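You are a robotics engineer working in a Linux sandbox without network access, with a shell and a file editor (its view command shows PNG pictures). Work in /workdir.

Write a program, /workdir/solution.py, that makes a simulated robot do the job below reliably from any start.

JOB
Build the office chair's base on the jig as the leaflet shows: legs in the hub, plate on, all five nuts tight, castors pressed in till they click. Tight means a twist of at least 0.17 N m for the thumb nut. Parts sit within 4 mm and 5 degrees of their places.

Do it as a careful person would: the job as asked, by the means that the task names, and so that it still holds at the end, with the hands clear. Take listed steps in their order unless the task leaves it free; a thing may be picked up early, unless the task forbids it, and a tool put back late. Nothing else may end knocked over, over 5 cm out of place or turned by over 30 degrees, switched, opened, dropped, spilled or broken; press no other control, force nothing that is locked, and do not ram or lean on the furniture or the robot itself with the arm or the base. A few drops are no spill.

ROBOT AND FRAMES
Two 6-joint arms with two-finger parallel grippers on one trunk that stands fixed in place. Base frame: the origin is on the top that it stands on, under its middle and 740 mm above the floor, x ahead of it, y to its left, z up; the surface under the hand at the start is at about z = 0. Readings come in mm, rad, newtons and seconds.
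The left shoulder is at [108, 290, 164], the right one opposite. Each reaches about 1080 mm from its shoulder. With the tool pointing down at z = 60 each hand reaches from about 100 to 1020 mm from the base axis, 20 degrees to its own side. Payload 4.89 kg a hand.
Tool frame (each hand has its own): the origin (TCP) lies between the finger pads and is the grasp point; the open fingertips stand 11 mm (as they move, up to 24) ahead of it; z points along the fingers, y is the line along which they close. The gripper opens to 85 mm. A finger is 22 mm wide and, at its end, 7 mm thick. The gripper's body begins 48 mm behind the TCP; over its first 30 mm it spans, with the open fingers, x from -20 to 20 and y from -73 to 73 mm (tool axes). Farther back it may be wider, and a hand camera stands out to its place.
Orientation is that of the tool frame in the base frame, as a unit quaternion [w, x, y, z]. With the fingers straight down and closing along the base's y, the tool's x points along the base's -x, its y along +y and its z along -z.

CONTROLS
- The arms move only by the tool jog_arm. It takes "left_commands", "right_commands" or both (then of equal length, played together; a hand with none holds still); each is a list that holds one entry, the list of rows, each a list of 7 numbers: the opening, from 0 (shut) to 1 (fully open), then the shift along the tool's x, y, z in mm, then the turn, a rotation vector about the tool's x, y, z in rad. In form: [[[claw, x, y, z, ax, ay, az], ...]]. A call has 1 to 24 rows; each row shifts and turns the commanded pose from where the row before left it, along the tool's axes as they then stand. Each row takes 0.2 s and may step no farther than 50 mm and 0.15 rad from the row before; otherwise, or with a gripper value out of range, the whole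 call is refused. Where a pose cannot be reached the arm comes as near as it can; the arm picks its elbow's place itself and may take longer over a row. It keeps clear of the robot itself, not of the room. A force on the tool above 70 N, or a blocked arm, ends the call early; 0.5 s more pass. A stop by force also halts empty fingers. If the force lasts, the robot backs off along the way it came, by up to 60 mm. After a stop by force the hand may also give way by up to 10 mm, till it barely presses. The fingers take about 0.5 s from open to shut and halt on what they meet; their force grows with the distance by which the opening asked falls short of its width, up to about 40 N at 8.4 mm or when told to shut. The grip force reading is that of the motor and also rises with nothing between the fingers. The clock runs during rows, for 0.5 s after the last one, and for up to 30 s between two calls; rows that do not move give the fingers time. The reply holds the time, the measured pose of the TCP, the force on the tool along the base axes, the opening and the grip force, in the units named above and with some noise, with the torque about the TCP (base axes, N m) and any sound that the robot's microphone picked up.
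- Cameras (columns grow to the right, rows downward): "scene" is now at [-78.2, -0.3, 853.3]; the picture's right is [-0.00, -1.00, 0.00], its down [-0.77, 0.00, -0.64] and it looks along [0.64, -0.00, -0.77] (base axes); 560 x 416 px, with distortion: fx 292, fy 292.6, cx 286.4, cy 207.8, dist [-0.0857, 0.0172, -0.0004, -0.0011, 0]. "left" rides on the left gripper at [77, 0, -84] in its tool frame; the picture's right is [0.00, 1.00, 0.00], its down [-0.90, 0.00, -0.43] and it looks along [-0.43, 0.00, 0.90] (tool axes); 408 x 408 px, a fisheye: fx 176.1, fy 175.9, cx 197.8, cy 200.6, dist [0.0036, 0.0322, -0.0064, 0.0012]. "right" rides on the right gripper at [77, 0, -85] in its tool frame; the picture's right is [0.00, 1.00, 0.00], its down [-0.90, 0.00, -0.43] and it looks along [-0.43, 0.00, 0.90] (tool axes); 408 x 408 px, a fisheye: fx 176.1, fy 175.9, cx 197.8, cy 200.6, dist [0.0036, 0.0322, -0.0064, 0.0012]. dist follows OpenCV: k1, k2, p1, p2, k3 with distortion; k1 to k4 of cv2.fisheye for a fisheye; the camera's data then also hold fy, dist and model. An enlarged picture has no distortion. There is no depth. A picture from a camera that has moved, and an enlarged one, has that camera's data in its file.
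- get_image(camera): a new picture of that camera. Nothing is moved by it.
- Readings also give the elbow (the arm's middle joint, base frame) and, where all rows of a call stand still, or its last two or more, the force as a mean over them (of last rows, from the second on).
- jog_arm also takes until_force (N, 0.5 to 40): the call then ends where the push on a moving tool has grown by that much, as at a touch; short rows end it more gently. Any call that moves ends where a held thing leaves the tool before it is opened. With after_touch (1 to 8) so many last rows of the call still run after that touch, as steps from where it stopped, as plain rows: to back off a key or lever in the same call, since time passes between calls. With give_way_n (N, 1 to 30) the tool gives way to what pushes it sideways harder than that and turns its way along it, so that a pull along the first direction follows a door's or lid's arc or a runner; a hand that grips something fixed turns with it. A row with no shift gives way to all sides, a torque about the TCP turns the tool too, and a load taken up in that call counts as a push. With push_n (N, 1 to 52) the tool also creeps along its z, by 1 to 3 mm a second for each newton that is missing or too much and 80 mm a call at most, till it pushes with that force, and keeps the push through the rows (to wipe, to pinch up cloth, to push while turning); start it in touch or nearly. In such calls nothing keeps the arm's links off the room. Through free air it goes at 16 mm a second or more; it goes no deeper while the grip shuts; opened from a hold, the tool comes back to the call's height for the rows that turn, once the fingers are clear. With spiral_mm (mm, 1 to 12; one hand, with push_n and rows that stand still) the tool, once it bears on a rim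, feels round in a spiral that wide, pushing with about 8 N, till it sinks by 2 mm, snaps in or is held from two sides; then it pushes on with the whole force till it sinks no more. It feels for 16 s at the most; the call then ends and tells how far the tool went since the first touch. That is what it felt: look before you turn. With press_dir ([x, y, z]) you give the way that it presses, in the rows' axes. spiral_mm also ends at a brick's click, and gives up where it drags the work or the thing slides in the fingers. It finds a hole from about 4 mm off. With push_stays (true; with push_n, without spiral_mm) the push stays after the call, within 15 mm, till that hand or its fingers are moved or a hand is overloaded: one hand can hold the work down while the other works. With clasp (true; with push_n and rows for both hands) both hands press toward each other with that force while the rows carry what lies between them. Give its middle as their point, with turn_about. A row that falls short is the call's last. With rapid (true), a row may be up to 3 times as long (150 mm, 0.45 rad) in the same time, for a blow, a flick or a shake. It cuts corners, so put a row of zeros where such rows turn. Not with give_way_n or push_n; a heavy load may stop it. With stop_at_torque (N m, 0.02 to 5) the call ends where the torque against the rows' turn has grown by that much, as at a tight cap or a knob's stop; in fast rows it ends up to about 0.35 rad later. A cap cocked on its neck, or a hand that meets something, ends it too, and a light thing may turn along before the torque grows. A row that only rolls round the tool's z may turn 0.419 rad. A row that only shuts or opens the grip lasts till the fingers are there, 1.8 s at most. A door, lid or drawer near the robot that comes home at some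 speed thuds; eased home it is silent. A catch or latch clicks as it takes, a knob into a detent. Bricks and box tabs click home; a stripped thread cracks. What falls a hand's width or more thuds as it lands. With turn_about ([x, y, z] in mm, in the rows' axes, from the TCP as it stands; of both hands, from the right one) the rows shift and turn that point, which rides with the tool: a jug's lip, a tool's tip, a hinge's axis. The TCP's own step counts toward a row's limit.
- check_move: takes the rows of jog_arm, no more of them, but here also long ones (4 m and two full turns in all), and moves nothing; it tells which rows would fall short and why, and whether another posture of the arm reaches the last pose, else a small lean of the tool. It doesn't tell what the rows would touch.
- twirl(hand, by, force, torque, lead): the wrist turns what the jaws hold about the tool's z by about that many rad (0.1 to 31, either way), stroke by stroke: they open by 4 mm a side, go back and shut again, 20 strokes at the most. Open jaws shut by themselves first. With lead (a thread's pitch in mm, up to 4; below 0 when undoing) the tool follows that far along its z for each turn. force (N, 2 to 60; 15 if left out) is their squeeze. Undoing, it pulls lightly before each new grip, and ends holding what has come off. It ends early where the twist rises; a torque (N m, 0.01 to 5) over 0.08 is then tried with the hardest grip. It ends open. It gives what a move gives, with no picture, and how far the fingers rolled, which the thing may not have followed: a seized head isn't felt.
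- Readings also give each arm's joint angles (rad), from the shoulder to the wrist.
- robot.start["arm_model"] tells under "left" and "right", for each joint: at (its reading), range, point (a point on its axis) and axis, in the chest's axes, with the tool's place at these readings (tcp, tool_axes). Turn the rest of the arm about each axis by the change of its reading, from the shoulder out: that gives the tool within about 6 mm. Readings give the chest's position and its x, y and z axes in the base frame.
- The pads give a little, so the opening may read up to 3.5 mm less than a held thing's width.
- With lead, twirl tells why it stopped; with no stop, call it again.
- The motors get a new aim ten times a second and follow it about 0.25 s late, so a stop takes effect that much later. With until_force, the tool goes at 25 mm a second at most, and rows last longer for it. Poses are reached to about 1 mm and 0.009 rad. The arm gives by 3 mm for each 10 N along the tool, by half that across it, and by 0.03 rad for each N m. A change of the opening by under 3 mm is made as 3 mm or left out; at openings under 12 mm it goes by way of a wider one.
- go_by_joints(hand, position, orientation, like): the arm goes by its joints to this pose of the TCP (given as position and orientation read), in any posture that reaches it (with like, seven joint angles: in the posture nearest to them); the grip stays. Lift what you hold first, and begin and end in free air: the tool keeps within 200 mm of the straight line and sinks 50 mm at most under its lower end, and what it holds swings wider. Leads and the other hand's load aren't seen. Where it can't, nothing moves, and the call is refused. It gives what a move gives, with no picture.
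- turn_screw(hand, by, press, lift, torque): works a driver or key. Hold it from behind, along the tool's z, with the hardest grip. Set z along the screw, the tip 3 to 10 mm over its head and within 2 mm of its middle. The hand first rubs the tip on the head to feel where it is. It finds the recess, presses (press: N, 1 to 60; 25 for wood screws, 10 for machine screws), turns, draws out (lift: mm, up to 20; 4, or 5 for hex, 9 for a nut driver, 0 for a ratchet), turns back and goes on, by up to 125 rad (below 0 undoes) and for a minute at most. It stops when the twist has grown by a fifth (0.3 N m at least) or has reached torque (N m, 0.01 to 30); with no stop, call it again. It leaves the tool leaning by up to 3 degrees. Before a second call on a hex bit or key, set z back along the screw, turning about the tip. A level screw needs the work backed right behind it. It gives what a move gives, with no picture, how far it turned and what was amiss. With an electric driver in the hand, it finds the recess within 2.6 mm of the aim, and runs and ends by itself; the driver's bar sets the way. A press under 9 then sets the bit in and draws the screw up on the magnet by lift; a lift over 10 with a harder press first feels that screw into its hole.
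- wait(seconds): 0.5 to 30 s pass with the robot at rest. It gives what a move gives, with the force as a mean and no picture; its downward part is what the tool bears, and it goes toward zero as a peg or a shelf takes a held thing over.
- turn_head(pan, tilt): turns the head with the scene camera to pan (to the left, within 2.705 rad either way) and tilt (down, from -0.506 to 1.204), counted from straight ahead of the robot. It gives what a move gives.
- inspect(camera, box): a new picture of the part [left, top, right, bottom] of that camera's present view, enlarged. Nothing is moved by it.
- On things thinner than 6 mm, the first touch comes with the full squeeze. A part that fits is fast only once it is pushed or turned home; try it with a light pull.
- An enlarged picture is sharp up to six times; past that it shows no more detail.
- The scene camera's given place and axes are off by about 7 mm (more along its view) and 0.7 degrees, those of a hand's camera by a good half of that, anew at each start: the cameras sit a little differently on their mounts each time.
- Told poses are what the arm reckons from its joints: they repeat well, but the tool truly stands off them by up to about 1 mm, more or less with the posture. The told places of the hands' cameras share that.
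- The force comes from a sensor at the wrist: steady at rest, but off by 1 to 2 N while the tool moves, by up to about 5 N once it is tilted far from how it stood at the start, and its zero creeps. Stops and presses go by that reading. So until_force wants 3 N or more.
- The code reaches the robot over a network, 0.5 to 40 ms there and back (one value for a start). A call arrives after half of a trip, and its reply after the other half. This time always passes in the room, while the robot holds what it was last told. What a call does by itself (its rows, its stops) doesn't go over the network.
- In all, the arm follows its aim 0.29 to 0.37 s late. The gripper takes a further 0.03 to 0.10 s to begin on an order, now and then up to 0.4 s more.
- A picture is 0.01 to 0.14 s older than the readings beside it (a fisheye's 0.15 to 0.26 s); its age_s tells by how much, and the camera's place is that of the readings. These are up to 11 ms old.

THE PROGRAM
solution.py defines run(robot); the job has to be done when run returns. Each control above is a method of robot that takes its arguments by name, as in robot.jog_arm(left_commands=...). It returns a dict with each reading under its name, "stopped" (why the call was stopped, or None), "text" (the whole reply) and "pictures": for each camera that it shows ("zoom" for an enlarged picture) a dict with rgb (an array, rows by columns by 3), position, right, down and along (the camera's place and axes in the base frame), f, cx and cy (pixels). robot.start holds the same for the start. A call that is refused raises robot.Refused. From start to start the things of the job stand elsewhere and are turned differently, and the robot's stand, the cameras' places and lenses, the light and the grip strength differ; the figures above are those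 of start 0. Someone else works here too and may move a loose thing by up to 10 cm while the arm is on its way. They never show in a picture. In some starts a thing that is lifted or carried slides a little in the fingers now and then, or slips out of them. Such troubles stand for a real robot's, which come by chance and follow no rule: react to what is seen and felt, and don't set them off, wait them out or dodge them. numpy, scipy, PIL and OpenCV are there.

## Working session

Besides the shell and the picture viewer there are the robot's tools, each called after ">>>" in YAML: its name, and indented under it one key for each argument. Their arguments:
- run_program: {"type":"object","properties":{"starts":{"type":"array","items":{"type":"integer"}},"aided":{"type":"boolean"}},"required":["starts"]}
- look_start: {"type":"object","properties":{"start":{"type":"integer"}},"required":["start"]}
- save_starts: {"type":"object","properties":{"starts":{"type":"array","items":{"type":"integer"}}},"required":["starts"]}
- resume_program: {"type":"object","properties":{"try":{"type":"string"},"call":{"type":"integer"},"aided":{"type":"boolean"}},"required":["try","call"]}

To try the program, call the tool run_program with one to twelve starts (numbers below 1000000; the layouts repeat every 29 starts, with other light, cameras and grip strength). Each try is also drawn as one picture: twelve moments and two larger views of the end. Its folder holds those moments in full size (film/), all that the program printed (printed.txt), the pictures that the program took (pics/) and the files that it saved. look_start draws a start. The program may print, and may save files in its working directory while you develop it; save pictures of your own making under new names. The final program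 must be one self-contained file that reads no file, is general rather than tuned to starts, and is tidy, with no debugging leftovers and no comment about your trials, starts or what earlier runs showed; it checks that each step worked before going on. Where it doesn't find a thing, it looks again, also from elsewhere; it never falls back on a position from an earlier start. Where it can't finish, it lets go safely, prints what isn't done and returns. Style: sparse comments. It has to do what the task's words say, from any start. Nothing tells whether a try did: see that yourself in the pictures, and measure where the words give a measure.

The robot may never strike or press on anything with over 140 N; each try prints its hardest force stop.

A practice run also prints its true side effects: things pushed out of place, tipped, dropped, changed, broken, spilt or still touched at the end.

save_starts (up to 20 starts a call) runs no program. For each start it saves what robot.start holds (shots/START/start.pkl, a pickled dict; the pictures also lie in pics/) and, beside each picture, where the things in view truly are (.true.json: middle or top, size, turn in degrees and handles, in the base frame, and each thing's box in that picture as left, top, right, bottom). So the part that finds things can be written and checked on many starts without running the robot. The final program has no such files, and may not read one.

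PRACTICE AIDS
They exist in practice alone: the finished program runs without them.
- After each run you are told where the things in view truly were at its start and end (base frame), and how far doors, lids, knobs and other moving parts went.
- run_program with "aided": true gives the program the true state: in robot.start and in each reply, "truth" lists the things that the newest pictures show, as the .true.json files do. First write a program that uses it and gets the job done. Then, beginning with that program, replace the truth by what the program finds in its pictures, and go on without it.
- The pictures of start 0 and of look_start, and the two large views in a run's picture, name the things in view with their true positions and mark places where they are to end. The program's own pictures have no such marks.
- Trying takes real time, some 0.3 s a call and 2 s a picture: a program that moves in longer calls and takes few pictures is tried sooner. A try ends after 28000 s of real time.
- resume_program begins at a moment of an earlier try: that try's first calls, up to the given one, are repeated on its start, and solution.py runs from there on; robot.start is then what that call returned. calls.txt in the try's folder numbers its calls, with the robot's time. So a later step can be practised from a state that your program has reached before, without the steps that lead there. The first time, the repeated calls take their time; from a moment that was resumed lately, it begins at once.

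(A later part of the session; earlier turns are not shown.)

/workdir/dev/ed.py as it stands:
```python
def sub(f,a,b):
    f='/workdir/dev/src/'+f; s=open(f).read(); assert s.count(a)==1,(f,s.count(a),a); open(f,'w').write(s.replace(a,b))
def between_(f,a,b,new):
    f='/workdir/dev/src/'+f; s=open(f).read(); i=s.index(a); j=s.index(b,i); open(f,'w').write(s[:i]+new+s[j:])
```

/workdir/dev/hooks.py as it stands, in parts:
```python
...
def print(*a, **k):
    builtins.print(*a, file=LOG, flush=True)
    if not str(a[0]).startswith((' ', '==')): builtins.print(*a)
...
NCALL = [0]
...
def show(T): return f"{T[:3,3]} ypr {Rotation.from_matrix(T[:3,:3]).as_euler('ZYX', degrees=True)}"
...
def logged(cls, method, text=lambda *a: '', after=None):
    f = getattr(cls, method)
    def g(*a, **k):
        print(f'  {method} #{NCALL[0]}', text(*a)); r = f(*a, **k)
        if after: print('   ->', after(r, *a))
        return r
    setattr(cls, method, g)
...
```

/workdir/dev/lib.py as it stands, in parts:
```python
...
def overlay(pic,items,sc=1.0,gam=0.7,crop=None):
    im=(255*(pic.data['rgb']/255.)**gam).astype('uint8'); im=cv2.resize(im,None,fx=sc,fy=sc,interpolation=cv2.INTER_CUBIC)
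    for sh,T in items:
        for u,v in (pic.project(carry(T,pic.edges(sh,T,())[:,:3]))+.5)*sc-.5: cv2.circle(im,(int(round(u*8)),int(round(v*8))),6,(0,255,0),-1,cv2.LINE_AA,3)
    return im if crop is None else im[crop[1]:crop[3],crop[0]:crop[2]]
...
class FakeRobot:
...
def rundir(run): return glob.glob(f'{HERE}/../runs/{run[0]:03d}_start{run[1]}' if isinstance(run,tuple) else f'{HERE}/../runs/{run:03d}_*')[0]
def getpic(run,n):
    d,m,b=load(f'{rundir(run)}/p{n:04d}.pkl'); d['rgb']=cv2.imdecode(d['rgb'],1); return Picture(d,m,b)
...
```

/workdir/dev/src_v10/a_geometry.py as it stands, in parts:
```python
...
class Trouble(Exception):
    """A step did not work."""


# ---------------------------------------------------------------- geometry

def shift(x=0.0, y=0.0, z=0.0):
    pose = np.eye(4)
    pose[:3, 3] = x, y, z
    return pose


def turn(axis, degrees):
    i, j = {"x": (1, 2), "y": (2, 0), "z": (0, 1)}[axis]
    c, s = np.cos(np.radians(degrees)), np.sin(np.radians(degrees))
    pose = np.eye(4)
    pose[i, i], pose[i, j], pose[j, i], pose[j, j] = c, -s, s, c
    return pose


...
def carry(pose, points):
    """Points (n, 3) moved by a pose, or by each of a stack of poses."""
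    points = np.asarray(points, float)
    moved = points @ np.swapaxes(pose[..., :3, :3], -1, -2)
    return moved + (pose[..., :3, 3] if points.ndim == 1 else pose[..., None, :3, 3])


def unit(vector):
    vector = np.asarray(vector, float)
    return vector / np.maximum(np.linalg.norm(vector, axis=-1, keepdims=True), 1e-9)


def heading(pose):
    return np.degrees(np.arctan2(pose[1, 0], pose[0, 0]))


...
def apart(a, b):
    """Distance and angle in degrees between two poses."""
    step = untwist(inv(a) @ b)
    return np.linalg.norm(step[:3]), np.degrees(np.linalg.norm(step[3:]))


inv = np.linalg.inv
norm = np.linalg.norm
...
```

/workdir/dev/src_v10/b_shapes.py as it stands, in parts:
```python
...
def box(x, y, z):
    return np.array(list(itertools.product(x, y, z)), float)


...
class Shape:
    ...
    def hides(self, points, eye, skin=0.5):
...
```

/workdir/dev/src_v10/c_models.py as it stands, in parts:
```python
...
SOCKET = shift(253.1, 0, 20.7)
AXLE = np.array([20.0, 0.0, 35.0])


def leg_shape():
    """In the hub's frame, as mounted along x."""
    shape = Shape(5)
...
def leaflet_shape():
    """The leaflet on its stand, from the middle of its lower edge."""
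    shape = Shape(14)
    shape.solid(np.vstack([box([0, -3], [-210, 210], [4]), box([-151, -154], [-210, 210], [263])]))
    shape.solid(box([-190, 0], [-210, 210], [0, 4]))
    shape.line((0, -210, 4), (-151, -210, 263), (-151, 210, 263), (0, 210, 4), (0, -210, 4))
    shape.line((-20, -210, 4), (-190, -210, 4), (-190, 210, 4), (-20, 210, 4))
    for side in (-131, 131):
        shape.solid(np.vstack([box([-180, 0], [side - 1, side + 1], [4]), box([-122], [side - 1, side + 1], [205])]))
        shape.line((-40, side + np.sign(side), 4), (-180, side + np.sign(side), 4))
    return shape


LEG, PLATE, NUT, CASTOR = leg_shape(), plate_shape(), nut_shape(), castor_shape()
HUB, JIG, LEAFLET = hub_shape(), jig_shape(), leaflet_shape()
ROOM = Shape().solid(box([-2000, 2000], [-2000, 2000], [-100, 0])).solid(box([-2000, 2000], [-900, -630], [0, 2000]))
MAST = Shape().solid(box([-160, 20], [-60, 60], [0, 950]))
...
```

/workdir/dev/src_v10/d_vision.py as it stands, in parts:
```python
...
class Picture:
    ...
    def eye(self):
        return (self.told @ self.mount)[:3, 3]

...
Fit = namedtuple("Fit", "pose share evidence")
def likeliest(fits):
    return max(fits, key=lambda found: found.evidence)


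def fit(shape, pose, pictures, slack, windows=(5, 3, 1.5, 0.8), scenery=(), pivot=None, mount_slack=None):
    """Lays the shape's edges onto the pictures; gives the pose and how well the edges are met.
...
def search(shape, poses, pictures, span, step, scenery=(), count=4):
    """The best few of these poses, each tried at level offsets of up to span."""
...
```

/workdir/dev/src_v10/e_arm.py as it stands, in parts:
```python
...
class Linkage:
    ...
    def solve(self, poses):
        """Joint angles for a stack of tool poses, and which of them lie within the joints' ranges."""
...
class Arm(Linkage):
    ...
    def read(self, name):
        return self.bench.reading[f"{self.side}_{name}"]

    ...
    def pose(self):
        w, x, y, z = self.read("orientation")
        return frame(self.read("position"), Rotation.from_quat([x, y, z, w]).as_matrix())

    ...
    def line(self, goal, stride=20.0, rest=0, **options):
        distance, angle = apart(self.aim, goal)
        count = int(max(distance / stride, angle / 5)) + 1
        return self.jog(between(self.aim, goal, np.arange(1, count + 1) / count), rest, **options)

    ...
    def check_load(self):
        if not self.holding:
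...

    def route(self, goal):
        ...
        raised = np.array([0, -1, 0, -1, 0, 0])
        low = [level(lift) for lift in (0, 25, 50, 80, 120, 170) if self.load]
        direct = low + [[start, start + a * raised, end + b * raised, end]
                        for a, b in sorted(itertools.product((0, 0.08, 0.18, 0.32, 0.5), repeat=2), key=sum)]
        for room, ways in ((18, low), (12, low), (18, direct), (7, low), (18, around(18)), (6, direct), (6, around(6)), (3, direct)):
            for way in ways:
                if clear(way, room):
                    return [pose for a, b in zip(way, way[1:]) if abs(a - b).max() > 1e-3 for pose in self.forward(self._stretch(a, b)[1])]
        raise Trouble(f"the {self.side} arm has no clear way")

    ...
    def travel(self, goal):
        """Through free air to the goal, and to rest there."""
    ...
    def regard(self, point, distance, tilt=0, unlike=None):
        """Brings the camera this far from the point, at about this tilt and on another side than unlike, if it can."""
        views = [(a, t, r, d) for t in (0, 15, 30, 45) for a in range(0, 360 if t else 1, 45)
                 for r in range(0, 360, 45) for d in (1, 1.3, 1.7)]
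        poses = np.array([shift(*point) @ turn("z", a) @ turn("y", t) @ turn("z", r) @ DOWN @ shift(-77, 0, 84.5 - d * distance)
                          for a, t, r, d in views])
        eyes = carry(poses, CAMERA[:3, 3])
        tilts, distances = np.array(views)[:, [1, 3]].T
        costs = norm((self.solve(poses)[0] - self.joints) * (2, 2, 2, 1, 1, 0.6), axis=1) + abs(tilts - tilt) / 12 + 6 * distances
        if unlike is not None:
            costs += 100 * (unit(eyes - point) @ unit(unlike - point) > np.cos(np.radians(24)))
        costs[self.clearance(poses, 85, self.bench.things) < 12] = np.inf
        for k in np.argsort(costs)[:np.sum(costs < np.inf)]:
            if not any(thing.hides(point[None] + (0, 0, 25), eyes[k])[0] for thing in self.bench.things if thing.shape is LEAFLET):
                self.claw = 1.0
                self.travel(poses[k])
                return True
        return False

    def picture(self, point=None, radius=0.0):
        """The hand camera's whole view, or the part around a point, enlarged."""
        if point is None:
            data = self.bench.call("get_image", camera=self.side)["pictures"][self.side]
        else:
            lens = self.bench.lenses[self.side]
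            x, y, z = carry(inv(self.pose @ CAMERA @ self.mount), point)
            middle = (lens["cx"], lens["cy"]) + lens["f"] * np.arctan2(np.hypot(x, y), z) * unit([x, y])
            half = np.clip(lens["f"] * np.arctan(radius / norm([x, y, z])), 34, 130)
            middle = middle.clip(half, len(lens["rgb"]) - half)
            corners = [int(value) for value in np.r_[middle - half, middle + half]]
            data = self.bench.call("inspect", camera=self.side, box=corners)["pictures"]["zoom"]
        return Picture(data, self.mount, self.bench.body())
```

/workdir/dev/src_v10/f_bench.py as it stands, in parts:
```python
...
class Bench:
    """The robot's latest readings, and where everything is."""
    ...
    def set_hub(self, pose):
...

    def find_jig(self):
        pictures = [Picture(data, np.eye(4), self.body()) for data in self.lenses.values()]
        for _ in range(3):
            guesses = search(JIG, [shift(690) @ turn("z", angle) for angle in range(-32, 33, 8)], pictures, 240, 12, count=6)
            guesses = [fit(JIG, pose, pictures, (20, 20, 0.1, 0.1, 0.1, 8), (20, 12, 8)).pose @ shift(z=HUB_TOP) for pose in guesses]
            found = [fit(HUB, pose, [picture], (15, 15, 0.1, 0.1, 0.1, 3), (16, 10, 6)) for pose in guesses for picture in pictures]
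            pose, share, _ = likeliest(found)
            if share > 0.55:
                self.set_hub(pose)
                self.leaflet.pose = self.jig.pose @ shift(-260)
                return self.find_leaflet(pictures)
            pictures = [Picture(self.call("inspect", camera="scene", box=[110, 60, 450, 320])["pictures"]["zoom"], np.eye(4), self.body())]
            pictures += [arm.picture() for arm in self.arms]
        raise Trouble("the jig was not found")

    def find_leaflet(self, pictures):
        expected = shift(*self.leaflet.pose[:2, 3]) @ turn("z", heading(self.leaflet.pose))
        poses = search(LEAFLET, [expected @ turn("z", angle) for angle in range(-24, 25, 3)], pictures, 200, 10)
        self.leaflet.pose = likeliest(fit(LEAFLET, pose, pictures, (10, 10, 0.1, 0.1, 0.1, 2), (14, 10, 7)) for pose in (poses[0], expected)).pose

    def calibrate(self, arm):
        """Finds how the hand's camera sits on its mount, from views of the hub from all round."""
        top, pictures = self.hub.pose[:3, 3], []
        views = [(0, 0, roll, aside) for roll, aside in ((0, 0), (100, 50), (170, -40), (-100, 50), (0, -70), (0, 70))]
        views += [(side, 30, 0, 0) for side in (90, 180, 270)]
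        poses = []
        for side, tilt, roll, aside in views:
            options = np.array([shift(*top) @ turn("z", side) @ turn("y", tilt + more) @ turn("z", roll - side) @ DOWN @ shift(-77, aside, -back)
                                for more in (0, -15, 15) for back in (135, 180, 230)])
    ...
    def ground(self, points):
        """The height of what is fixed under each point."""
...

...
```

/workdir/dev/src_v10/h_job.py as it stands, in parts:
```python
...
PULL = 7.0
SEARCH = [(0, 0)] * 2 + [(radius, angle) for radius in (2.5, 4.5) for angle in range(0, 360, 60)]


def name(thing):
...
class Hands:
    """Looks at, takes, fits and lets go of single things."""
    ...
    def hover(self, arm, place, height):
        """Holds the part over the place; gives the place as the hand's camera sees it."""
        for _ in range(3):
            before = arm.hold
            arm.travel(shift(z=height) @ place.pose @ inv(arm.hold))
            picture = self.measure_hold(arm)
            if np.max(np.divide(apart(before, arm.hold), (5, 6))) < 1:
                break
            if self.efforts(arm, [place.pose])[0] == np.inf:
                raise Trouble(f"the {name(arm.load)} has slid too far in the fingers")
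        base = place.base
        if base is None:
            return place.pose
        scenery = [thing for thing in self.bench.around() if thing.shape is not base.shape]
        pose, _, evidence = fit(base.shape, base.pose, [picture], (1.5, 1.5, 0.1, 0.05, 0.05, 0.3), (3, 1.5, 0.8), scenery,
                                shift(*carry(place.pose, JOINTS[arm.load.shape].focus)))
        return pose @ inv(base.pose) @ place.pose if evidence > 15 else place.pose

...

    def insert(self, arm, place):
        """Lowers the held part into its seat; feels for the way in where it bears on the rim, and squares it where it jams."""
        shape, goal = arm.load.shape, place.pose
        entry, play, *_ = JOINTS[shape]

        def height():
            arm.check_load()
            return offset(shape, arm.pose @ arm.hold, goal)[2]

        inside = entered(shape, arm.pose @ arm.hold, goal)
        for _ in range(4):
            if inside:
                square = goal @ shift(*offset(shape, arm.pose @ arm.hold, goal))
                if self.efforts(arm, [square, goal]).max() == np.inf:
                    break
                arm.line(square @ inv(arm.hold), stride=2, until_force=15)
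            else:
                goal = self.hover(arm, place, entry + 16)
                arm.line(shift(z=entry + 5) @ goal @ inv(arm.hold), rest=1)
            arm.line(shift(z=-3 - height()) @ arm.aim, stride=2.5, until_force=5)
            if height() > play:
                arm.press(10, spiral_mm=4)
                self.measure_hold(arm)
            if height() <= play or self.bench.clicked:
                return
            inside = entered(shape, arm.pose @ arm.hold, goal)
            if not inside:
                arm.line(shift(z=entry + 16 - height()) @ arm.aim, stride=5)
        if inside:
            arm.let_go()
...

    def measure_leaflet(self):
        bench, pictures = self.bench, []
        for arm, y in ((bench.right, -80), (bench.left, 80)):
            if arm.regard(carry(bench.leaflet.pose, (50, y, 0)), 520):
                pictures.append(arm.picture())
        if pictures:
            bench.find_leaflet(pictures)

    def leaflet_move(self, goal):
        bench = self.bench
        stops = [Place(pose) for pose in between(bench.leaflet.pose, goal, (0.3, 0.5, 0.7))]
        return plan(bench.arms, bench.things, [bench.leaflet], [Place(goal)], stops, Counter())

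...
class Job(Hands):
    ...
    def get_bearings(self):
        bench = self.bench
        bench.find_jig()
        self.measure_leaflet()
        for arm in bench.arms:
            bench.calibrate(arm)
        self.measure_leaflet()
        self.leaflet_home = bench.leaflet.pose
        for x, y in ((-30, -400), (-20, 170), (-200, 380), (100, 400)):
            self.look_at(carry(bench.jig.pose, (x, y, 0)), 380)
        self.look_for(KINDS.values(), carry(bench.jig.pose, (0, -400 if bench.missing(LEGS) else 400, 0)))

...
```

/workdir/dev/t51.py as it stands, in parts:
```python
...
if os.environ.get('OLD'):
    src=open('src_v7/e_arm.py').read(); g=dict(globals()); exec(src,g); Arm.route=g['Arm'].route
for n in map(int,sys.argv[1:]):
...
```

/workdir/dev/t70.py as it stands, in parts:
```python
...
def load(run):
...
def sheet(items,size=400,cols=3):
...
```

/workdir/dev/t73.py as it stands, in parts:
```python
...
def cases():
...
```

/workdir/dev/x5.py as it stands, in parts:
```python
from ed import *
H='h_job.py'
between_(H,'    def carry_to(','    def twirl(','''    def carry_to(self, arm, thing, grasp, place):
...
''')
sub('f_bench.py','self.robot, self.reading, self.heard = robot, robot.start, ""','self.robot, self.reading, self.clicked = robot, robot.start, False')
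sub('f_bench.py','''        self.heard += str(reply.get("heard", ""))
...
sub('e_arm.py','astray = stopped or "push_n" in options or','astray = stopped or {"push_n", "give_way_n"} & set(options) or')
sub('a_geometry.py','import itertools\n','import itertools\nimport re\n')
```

```bash
cd /workdir/dev && cat > p80.py <<'EOF'
from ed import *
sub('c_models.py','''        shape.line((-40, side + np.sign(side), 4), (-180, side + np.sign(side), 4))
    return shape
''','''        shape.line((-40, side + np.sign(side), 4), (-180, side + np.sign(side), 4))
    for figure in FIGURES:
        corners = carry(shift(z=4) @ turn("y", -30.2), [(0, *corner) for corner in figure])
        for a, b in zip(corners, np.roll(corners, 1, axis=0)):
            shape.line(a, b, bright=unit((a + b) / 2 - corners.mean(0)))
    return shape
''')
sub('c_models.py','''AXLE = np.array([20.0, 0.0, 35.0])
''','''AXLE = np.array([20.0, 0.0, 35.0])
# The title and the dark drawings on the leaflet, across and up the sheet
FIGURES = [[(-197, 275), (-197, 295), (-32, 295), (-32, 275)], [(-197, 202), (-162, 233), (-107, 220), (-110, 179), (-165, 169)],
           [(-85, 54), (-43, 94), (32, 82), (29, 27), (-45, 13)], [(79, 51), (97, 107), (154, 107), (172, 51), (125, 18)]]
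''')
between_('f_bench.py','    def find_leaflet(self, pictures):','    def calibrate(','''    def find_leaflet(self, pictures):
        """Tells whether the pictures show it well; it stands on the table, or with its front on the board."""
        expected = shift(*self.leaflet.pose[:2, 3]) @ turn("z", heading(self.leaflet.pose))
        found = []
        for stance, slack in ((np.eye(4), (0.1, 0.1, 0.1)), (shift(z=13) @ turn("y", -3.5), (2, 1, 0.5))):
            poses = search(LEAFLET, [expected @ turn("z", angle) @ stance for angle in range(-24, 25, 3)], pictures, 200, 10)
            found += [fit(LEAFLET, pose, pictures, (10, 10, *slack, 2), (14, 10, 7)) for pose in (*poses, expected @ stance)]
        self.leaflet.pose, share, _ = likeliest(found)
        return share > 0.4

''')
sub('f_bench.py','''                return self.find_leaflet(pictures)
''','''                self.find_leaflet(pictures)
                return
''')
between_('h_job.py','    def measure_leaflet(self):','    def leaflet_move(','''    def measure_leaflet(self):
        bench, pictures = self.bench, []
        for distance, tilt in ((520, 0), (430, 30), (600, 15)):
            pictures += [arm.picture() for arm, y in ((bench.right, -80), (bench.left, 80))
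                         if arm.regard(carry(bench.leaflet.pose, (50, y, 0)), distance, tilt)]
            if pictures and bench.find_leaflet(pictures):
                return
        raise Trouble("the leaflet does not show clearly")

''')
sub('a_geometry.py','''    """A step did not work."""
''','''    """A step did not work."""


class NoWay(Trouble):
    """An arm finds no clear way, and has not moved."""
''')
sub('e_arm.py','raise Trouble(f"the {self.side} arm has no clear way")','raise NoWay(f"the {self.side} arm has no clear way")')
sub('e_arm.py','''        costs = norm((self.solve(poses)[0] - self.joints) * (2, 2, 2, 1, 1, 0.6), axis=1) + abs(tilts - tilt) / 12 + 6 * distances
''','''        moves = (self.solve(poses)[0] - self.joints) * (2, 2, 2, 1, 1, 0.6)
        costs = norm(moves, axis=1) + abs(tilts - tilt) / 12 + 6 * distances
''')
between_('e_arm.py','''        for k in np.argsort(costs)[:np.sum(costs < np.inf)]:''','    def picture(','''        blocked = []
        for k in np.argsort(costs)[:np.sum(costs < np.inf)]:
            hidden = self.bench.leaflet.hides(point[None] + (0, 0, 25), eyes[k])[0]
            if not hidden and len(blocked) < 4 and all(norm(moves[k] - move) > 1 for move in blocked):
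                self.claw = 1.0
                with contextlib.suppress(NoWay):
                    self.travel(poses[k])
                    return True
                blocked.append(moves[k])
        return False

''')
sub('h_job.py','if evidence > 15 else place.pose','if evidence > 0 else place.pose')
sub('h_job.py','''SEARCH = [(0, 0)] * 2 + [(radius, angle) for radius in (2.5, 4.5) for angle in range(0, 360, 60)]
''','''SEARCH = [(0, 0)] * 2 + [(radius, angle) for radius in (2.5, 4.5) for angle in range(0, 360, 60)]
TAPS = [(0, 0)] + [(radius, angle) for radius, step in ((1.9, 60), (3.6, 36)) for angle in range(0, 360, step)]
''')
sub('h_job.py','''    def insert(self, arm, place):
''','''    def tap(self, arm):
        """Dips the held part here and round about until it meets no rim; rubbing on the rim would tip a castor over."""
        above = arm.aim
        for radius, angle in TAPS:
            arm.line(shift(*carry(turn("z", angle), (radius, 0, 0))) @ above, rest=1)
            if not arm.line(shift(z=-11) @ arm.aim, stride=1, until_force=5):
                return
            arm.line(shift(z=above[2, 3] - arm.aim[2, 3]) @ arm.aim)
            arm.check_load()
        arm.line(above, rest=1)

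    def insert(self, arm, place):
''')
sub('h_job.py','''                arm.line(shift(z=entry + 5) @ goal @ inv(arm.hold), rest=1)
''','''                arm.line(shift(z=entry + 5) @ goal @ inv(arm.hold), rest=1)
                if shape is CASTOR:
                    self.tap(arm)
''')
EOF
PYTHONPATH=. python3 p80.py && cat > t77.py <<'EOF'
exec(open('t73.py').read().split("if __name__")[0])
for run,ns,T in list(cases())[-24:]+list(cases())[:12]:
    out=[]
    for n in ns:
        b=Bench(FakeRobot(0)); b.leaflet.pose=shift(30,-20)@T@turn('z',7); P=[getpic(run,k) for k in n]; t0=time.time()
        ok=b.find_leaflet(P); L=b.leaflet.pose; r=fit(LEAFLET,L,P,(.1,)*6,(7,)); d=apart(L,T)
        out.append(f"{d[0]:5.1f} {d[1]:4.1f} z {L[2,3]:4.1f} sh {r.share:.2f} {ok} {time.time()-t0:.1f}s")
    print(run,' | '.join(out),flush=True)
EOF
timeout 560 python3 t77.py
```

```text
(50, 18)   3.0  0.5 z -0.0 sh 0.50 True 1.4s |   1.2  0.3 z  0.2 sh 0.71 True 1.4s
(50, 20)   3.3  0.5 z -0.2 sh 0.40 False 1.5s |   0.3  0.1 z  0.2 sh 0.76 True 1.5s
(50, 24)   3.0  0.4 z  0.2 sh 0.65 True 1.5s |   0.9  0.2 z  0.1 sh 0.76 True 1.6s
(50, 26)   1.5  0.3 z -0.0 sh 0.59 True 1.6s |   1.4  0.5 z  0.4 sh 0.70 True 1.5s
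(50, 27)   5.9  0.5 z  0.1 sh 0.61 True 1.5s |   0.2  0.1 z  0.2 sh 0.77 True 1.5s
(50, 48)  11.1  2.6 z 11.0 sh 0.45 True 1.6s |  14.6  3.3 z 14.5 sh 0.82 True 1.5s
(50, 50)   6.0  0.6 z -0.1 sh 0.55 True 1.5s |   0.6  0.1 z  0.2 sh 0.76 True 1.6s
(50, 51)   0.8  0.2 z -0.1 sh 0.44 True 1.6s |   0.8  0.1 z  0.2 sh 0.76 True 1.5s
(50, 54)   3.0  2.2 z -0.2 sh 0.36 False 1.6s |   0.4  0.2 z  0.3 sh 0.83 True 1.5s
(50, 57)   1.2  1.0 z -0.0 sh 0.45 True 1.5s |   0.2  0.0 z  0.1 sh 0.81 True 1.6s
(50, 76)   4.9  0.2 z  0.2 sh 0.59 True 1.5s |   1.0  0.2 z  0.3 sh 0.71 True 1.5s
(50, 82)   2.1  0.3 z -0.4 sh 0.47 True 1.5s |   1.1  0.3 z  0.2 sh 0.71 True 1.5s
(51, 116)   5.3  0.2 z -0.2 sh 0.55 True 1.5s |   0.5  0.3 z  0.1 sh 0.64 True 1.5s
(51, 117)  11.5  3.3 z  9.3 sh 0.44 True 1.5s |   1.0  0.2 z  0.2 sh 0.73 True 1.5s
(51, 118)   5.3  0.2 z -0.3 sh 0.65 True 1.5s |   0.7  0.2 z  0.2 sh 0.78 True 1.6s
(51, 119)   3.5  0.2 z -0.2 sh 0.32 False 1.5s |   0.6  0.3 z -0.2 sh 0.55 True 1.6s
(51, 120)   3.4  0.2 z -0.2 sh 0.58 True 1.7s |   0.3  0.1 z  0.2 sh 0.79 True 1.5s
(51, 121)   3.9  0.2 z  0.5 sh 0.50 True 1.5s |   0.7  0.2 z  0.2 sh 0.70 True 1.5s
(51, 122)   6.9  1.5 z  5.5 sh 0.44 True 1.5s |   0.2  0.0 z  0.1 sh 0.71 True 1.5s
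(51, 123)   1.3  0.3 z -0.0 sh 0.33 False 1.5s |   0.5  0.1 z  0.1 sh 0.57 True 1.5s
(51, 124)   1.9  0.4 z -0.3 sh 0.40 False 1.5s |   1.8  0.3 z  0.1 sh 0.67 True 1.5s
(51, 125)   0.4  0.2 z -0.3 sh 0.57 True 1.5s |   1.2  0.3 z  0.1 sh 0.70 True 1.6s
(51, 126)   2.5  0.4 z  0.2 sh 0.67 True 1.6s |   0.3  0.1 z  0.2 sh 0.72 True 1.6s
(51, 127)   5.5  0.7 z -0.3 sh 0.53 True 1.6s |   0.3  0.1 z  0.2 sh 0.78 True 1.5s
(45, 12)   1.3  0.2 z  0.2 sh 0.47 True 1.5s |   1.2  0.3 z  0.0 sh 0.63 True 1.5s
(45, 13)   2.5  0.1 z -0.1 sh 0.55 True 1.6s |   1.9  0.3 z  0.1 sh 0.73 True 1.6s
(45, 17)   4.5  0.5 z -0.2 sh 0.62 True 1.5s |   0.8  0.1 z -0.1 sh 0.70 True 1.5s
(45, 29)   3.0  0.3 z  0.0 sh 0.62 True 1.5s |   0.2  0.1 z  0.2 sh 0.77 True 1.4s
(45, 31)   2.8  0.5 z  0.2 sh 0.53 True 1.5s |   1.5  0.4 z  0.2 sh 0.80 True 1.5s
(45, 34)   2.1  0.2 z -0.0 sh 0.70 True 1.5s |   0.5  0.1 z  0.2 sh 0.76 True 1.5s
(45, 4)   9.0  1.5 z  8.9 sh 0.43 True 1.5s |   0.5  0.1 z  0.1 sh 0.72 True 1.5s
(45, 40)   4.7  1.9 z  1.4 sh 0.58 True 1.5s |   0.4  0.2 z  0.2 sh 0.69 True 1.5s
(45, 44)   1.7  0.6 z  0.0 sh 0.45 True 1.5s |   0.3  0.1 z  0.1 sh 0.79 True 1.5s
(45, 6)   4.5  0.8 z -0.3 sh 0.38 False 1.5s |   0.4  0.1 z  0.1 sh 0.76 True 1.6s
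(45, 7)   3.0  0.3 z -0.2 sh 0.37 False 1.6s |   0.4  0.1 z  0.2 sh 0.78 True 1.5s
(45, 9)   0.8  0.4 z -0.5 sh 0.40 False 1.5s |   0.6  0.2 z  0.2 sh 0.77 True 1.5s
```

```bash
cd /workdir/dev && cat > p81.py <<'EOF'
from ed import *
between_('f_bench.py','    def find_leaflet(self, pictures):','    def calibrate(','''    def find_leaflet(self, pictures):
        """Gives how well the pictures show it. Where it reaches the board, its front may be propped on that."""
        expected = shift(*self.leaflet.pose[:2, 3]) @ turn("z", heading(self.leaflet.pose))
        poses = search(LEAFLET, [expected @ turn("z", angle) for angle in range(-24, 25, 3)], pictures, 200, 10)
        found = [fit(LEAFLET, pose, pictures, (10, 10, 0.1, 0.1, 0.1, 2), (14, 10, 7)) for pose in (*poses, expected)]
        found += [fit(LEAFLET, pose @ shift(z=13) @ turn("y", -3.5), pictures, (10, 10, 2, 1, 0.5, 2), (14, 10, 7))
                  for pose, _, _ in found if self.ground(carry(pose, box([0], range(-210, 211, 30), [0]))).any()]
        self.leaflet.pose, share, _ = likeliest(found)
        return share

''')
sub('f_bench.py','''                self.find_leaflet(pictures)
                return
''','''                return self.find_leaflet(pictures)
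''')
sub('h_job.py','def measure_leaflet(self):','def measure_leaflet(self, sure=0.45):')
sub('h_job.py','if pictures and bench.find_leaflet(pictures):','if pictures and bench.find_leaflet(pictures) > sure:')
sub('h_job.py','''        bench.find_jig()
        self.measure_leaflet()
''','''        bench.find_jig()
        self.measure_leaflet(sure=0.25)
''')
EOF
PYTHONPATH=. python3 p81.py && cat > t77.py <<'EOF'
exec(open('t73.py').read().split("if __name__")[0])
R=[]
for run,ns,T in cases():
    out=[]; row=[]
    hub=load(rundir(run)+'/cp_leg1.pkl')['hub']
    for n in ns:
        b=Bench(FakeRobot(0)); b.set_hub(hub); b.leaflet.pose=shift(30,-20)@T@turn('z',7); P=[getpic(run,k) for k in n]; t0=time.time()
        sh=b.find_leaflet(P); L=b.leaflet.pose; d=apart(L,T); row+=[*d,L[2,3],sh]
        out.append(f"{d[0]:5.1f} {d[1]:4.1f} z {L[2,3]:4.1f} sh {sh:.2f} {time.time()-t0:.1f}s")
    R.append(row)
    if row[0]>6 or row[4]>2 or row[3]<.35 or row[7]<.6: print(run,' | '.join(out),flush=True)
print(np.percentile(R,[0,10,50,90,100],axis=0))
EOF
timeout 560 python3 t77.py
```

```text
(45, 7)   3.0  0.3 z -0.2 sh 0.34 0.8s |   0.4  0.1 z  0.2 sh 0.76 0.8s
(46, 6) 106.0  2.5 z -0.0 sh 0.30 0.8s |   0.6  0.1 z  0.2 sh 0.74 0.8s
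(47, 0)   1.9  1.2 z -0.0 sh 0.31 0.8s |   0.7  0.2 z  0.2 sh 0.77 0.7s
(47, 1) 103.7  2.0 z  0.0 sh 0.31 0.7s |   1.0  0.2 z  0.2 sh 0.72 0.7s
(47, 5)  23.9  5.3 z -0.0 sh 0.27 0.8s |   0.4  0.1 z  0.1 sh 0.78 0.8s
(47, 6) 107.4  1.3 z -0.0 sh 0.30 0.8s |   0.4  0.1 z  0.1 sh 0.74 0.8s
(50, 48)   4.9  1.9 z  0.3 sh 0.31 0.8s |  14.6  3.3 z 14.5 sh 0.81 0.8s
(51, 119)   3.5  0.2 z -0.2 sh 0.33 0.8s |   0.6  0.3 z -0.2 sh 0.55 0.8s
(51, 122)   9.5  1.3 z  0.2 sh 0.35 0.8s |   0.2  0.0 z  0.1 sh 0.71 0.8s
(51, 123)   1.3  0.3 z -0.0 sh 0.32 0.8s |   0.5  0.1 z  0.1 sh 0.59 0.7s
[[  0.33   0.06  -0.82   0.27   0.14   0.03  -0.16   0.55]
 [  1.08   0.2   -0.32   0.33   0.27   0.08   0.08   0.7 ]
 [  3.06   0.38  -0.03   0.49   0.61   0.17   0.16   0.75]
 [  5.44   1.2    0.26   0.68   1.18   0.3    0.26   0.78]
 [107.41   5.32   0.59   0.78  14.57   3.28  14.46   0.82]]
```

>>> save_starts:
  starts: [18,19,20,21,22,23,24,25,26,27,28]

```text
shots/18: start.pkl, pics/000_scene.true.json, pics/000_right.true.json, pics/000_left.true.json
shots/19: start.pkl, pics/000_scene.true.json, pics/000_right.true.json, pics/000_left.true.json
shots/20: start.pkl, pics/000_scene.true.json, pics/000_right.true.json, pics/000_left.true.json
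shots/21: start.pkl, pics/000_scene.true.json, pics/000_right.true.json, pics/000_left.true.json
shots/22: start.pkl, pics/000_scene.true.json, pics/000_right.true.json, pics/000_left.true.json
shots/23: start.pkl, pics/000_scene.true.json, pics/000_right.true.json, pics/000_left.true.json
shots/24: start.pkl, pics/000_scene.true.json, pics/000_right.true.json, pics/000_left.true.json
shots/25: start.pkl, pics/000_scene.true.json, pics/000_right.true.json, pics/000_left.true.json
shots/26: start.pkl, pics/000_scene.true.json, pics/000_right.true.json, pics/000_left.true.json
shots/27: start.pkl, pics/000_scene.true.json, pics/000_right.true.json, pics/000_left.true.json
shots/28: start.pkl, pics/000_scene.true.json, pics/000_right.true.json, pics/000_left.true.json
```

```bash
cd /workdir/dev && cat > t78.py <<'EOF'
exec(open('t73.py').read().split("if __name__")[0])
ims=[]
for run,ns,T in cases():
    if run not in ((46,6),(47,1),(47,5)): continue
    P=[getpic(run,k) for k in ns[0]]; ex=shift(30,-20)@T@turn('z',7)
    poses=search(LEAFLET,[ex@turn('z',a) for a in range(-24,25,3)],P,200,10)
    print(run,show(T))
    F=[fit(LEAFLET,p,P,(10,10,.1,.1,.1,2),(14,10,7)) for p in (*poses,T)]
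    for f in F:
        s=[fit(LEAFLET,f.pose,[p],(4,4,4,.5,.5,.5),(10,7)) for p in P]
        print('  ',show(f.pose),f'{f.share:.2f} {f.evidence:.0f}',[f'{x.share:.2f} {x.evidence:.0f}' for x in s])
    if run==(46,6): ims=[overlay(p,[(LEAFLET,likeliest(F).pose)],1.5) for p in P]
sheet(ims,2)
EOF
python3 t78.py
```

```text
(46, 6) [511.2 -34.1   0. ] ypr [-1.6  0.   0. ]
   [509.47 -29.58  -0.26] ypr [-2.35  0.15 -0.02] 0.33 -37 ['0.80 45', '0.73 27']
   [500.32 -23.17  -0.08] ypr [ 1.86  0.03 -0.08] 0.23 -61 ['0.35 -20', '0.30 -23']
   [405.21 -34.79  -0.02] ypr [0.92 0.01 0.02] 0.30 -33 ['0.43 -4', '0.27 -20']
   [509.68  -7.94  -0.25] ypr [-1.66  0.13  0.04] 0.24 -62 ['0.43 -7', '0.30 -27']
   [509.37 -36.6   -0.24] ypr [-2.62  0.11 -0.03] 0.30 -42 ['0.79 40', '0.73 32']
(47, 1) [ 341.7 -140.9    0. ] ypr [-0.4  0.   0. ]
   [ 341.79 -139.67    0.47] ypr [-0.08 -0.26  0.09] 0.24 -60 ['0.91 46', '0.84 46']
   [ 335.58 -144.49    0.12] ypr [-2.75 -0.07  0.18] 0.31 -39 ['0.41 -13', '0.61 10']
   [ 341.32 -128.32    0.08] ypr [ 3.44 -0.05 -0.03] 0.32 -37 ['0.57 1', '0.43 -23']
   [ 242.97 -172.73    0.04] ypr [-2.41 -0.02  0.02] 0.31 -28 ['0.34 -11', '0.33 -14']
   [ 340.55 -140.64    0.52] ypr [-0.66 -0.29  0.1 ] 0.29 -49 ['0.90 41', '0.85 48']
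(47, 5) [391.5 -55.1   0. ] ypr [0.1 0.  0. ]
   [389.37 -53.64  -0.31] ypr [-0.41  0.14 -0.06] 0.26 -56 ['0.79 45', '0.83 47']
   [382.99 -59.28   0.05] ypr [-3.32 -0.03  0.07] 0.24 -58 ['0.40 -27', '0.47 -9']
   [372.79 -40.16  -0.04] ypr [ 5.42  0.02 -0.02] 0.27 -49 ['0.28 -30', '0.30 -26']
   [401.23 -60.88  -0.13] ypr [-6.51  0.07  0.07] 0.16 -83 ['0.26 -37', '0.17 -38']
   [390.21 -54.45  -0.21] ypr [-0.6   0.09 -0.06] 0.33 -36 ['0.78 41', '0.85 49']
```

```bash
cd /workdir/dev && cat > p82.py <<'EOF'
from ed import *
between_('f_bench.py','    def find_leaflet(self, pictures):','    def calibrate(','''    def find_leaflet(self, pictures):
        """Tells whether the pictures show it well. Where it reaches the board, its front may be propped on that."""
        def judged(pose, slack):
            """Each picture judges by itself, as the cameras may disagree a little."""
            pose = fit(LEAFLET, pose, pictures, (10, 10, *slack, 2), (14, 10, 7)).pose
            verdicts = [fit(LEAFLET, pose, [picture], (4, 4, 4, 0.5, 0.5, 0.5), (10, 7)) for picture in pictures]
            return Fit(pose, likeliest(verdicts).share, sum(verdict.evidence for verdict in verdicts if verdict.share))

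        expected = shift(*self.leaflet.pose[:2, 3]) @ turn("z", heading(self.leaflet.pose))
        poses = search(LEAFLET, [expected @ turn("z", angle) for angle in range(-24, 25, 3)], pictures, 200, 10)
        found = [judged(pose, (0.1, 0.1, 0.1)) for pose in (*poses, expected)]
        found += [judged(pose @ shift(z=13) @ turn("y", -3.5), (2, 1, 0.5))
                  for pose, _, _ in found if self.ground(carry(pose, box([0], range(-210, 211, 30), [0]))).any()]
        self.leaflet.pose, share, _ = likeliest(found)
        return share

''')
EOF
PYTHONPATH=. python3 p82.py && cat > t77.py <<'EOF'
exec(open('t73.py').read().split("if __name__")[0])
R=[]
for run,ns,T in cases():
    out=[]; row=[]
    hub=load(rundir(run)+'/cp_leg1.pkl')['hub']
    for n in [None,*ns]:
        b=Bench(FakeRobot(0)); b.set_hub(hub); b.leaflet.pose=shift(30,-20)@T@turn('z',7); t0=time.time()
        if n is None:
            if run[1]>28: row+=[0,0,0,.8]; continue
            b=Bench(FakeRobot(run[1])); sh=b.find_jig()
        else: sh=b.find_leaflet([getpic(run,k) for k in n])
        L=b.leaflet.pose; d=apart(L,T); row+=[*d,L[2,3],sh]
        out.append(f"{d[0]:5.1f} {d[1]:4.1f} z {L[2,3]:4.1f} sh {sh:.2f} {time.time()-t0:.1f}s")
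    R.append(row)
    if row[0]>15 or row[4]>6 or row[8]>2 or row[7]<.6 or row[11]<.65: print(run,' | '.join(out),flush=True)
print(np.percentile(R,[0,10,50,90,100],axis=0))
EOF
timeout 570 python3 t77.py
```

```text
(50, 48)   9.8  0.7 z  0.5 sh 0.80 0.8s |  14.6  3.3 z 14.5 sh 0.92 0.9s
(51, 119)   3.5  0.2 z -0.2 sh 0.63 0.9s |   0.6  0.3 z -0.2 sh 0.61 0.8s
(51, 122)   8.4  0.7 z -0.0 sh 0.82 0.8s |   0.2  0.0 z  0.1 sh 0.84 0.8s
(51, 125)   6.1  0.1 z -0.1 sh 0.78 0.8s |   1.4  0.1 z  0.1 sh 0.78 0.8s
[[ 0.    0.   -1.34  0.59  0.33  0.06 -0.83  0.63  0.14  0.03 -0.16  0.61]
 [ 0.    0.   -0.39  0.8   1.23  0.2  -0.34  0.78  0.25  0.08  0.08  0.78]
 [ 0.    0.    0.    0.8   3.06  0.38 -0.05  0.83  0.61  0.16  0.16  0.81]
 [ 6.1   0.75  0.15  0.95  5.26  0.76  0.26  0.89  1.21  0.29  0.26  0.88]
 [10.82  1.2   0.4   0.99  9.77  2.2   0.59  0.93 14.61  3.26 14.51  0.92]]
```

```bash
cd /workdir/dev && cat > p83.py <<'EOF'
from ed import *
sub('f_bench.py','''        self.leaflet.pose, share, _ = likeliest(found)
        return share
''','''        self.leaflet.pose, share, _ = likeliest(found)
        return share > 0.55
''')
sub('f_bench.py','''                return self.find_leaflet(pictures)
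''','''                self.find_leaflet(pictures)
                return
''')
sub('h_job.py','def measure_leaflet(self, sure=0.45):','def measure_leaflet(self):')
sub('h_job.py','if pictures and bench.find_leaflet(pictures) > sure:','if pictures and bench.find_leaflet(pictures):')
sub('h_job.py','self.measure_leaflet(sure=0.25)','self.measure_leaflet()')
EOF
PYTHONPATH=. python3 p83.py && cat >> hooks.py <<'EOF'
logged(Hands, 'tap', after=lambda r, j, arm: f'tapped #{NCALL[0]} p={arm.read("position")}')
logged(Bench, 'find_leaflet', after=lambda r, b, p: f'leaflet {r} {[x.n for x in p]} {show(b.leaflet.pose)}')
EOF
cat > exp80.py <<'EOF'
_hover = Hands.hover
RNG = np.random.default_rng(int(time.time()))
def hover(self, arm, place, height):
    goal = _hover(self, arm, place, height)
    if arm.load.shape is CASTOR and place.base is not None:
        d = carry(turn('z', RNG.uniform(0, 360)), (RNG.uniform(0.5, 2.5), 0, 0)); print('    injected', d)
        goal = shift(*d) @ goal
    return goal
Hands.hover = hover
EOF
python3 build.py dev exp80.py
```

```text
2073 lines
```

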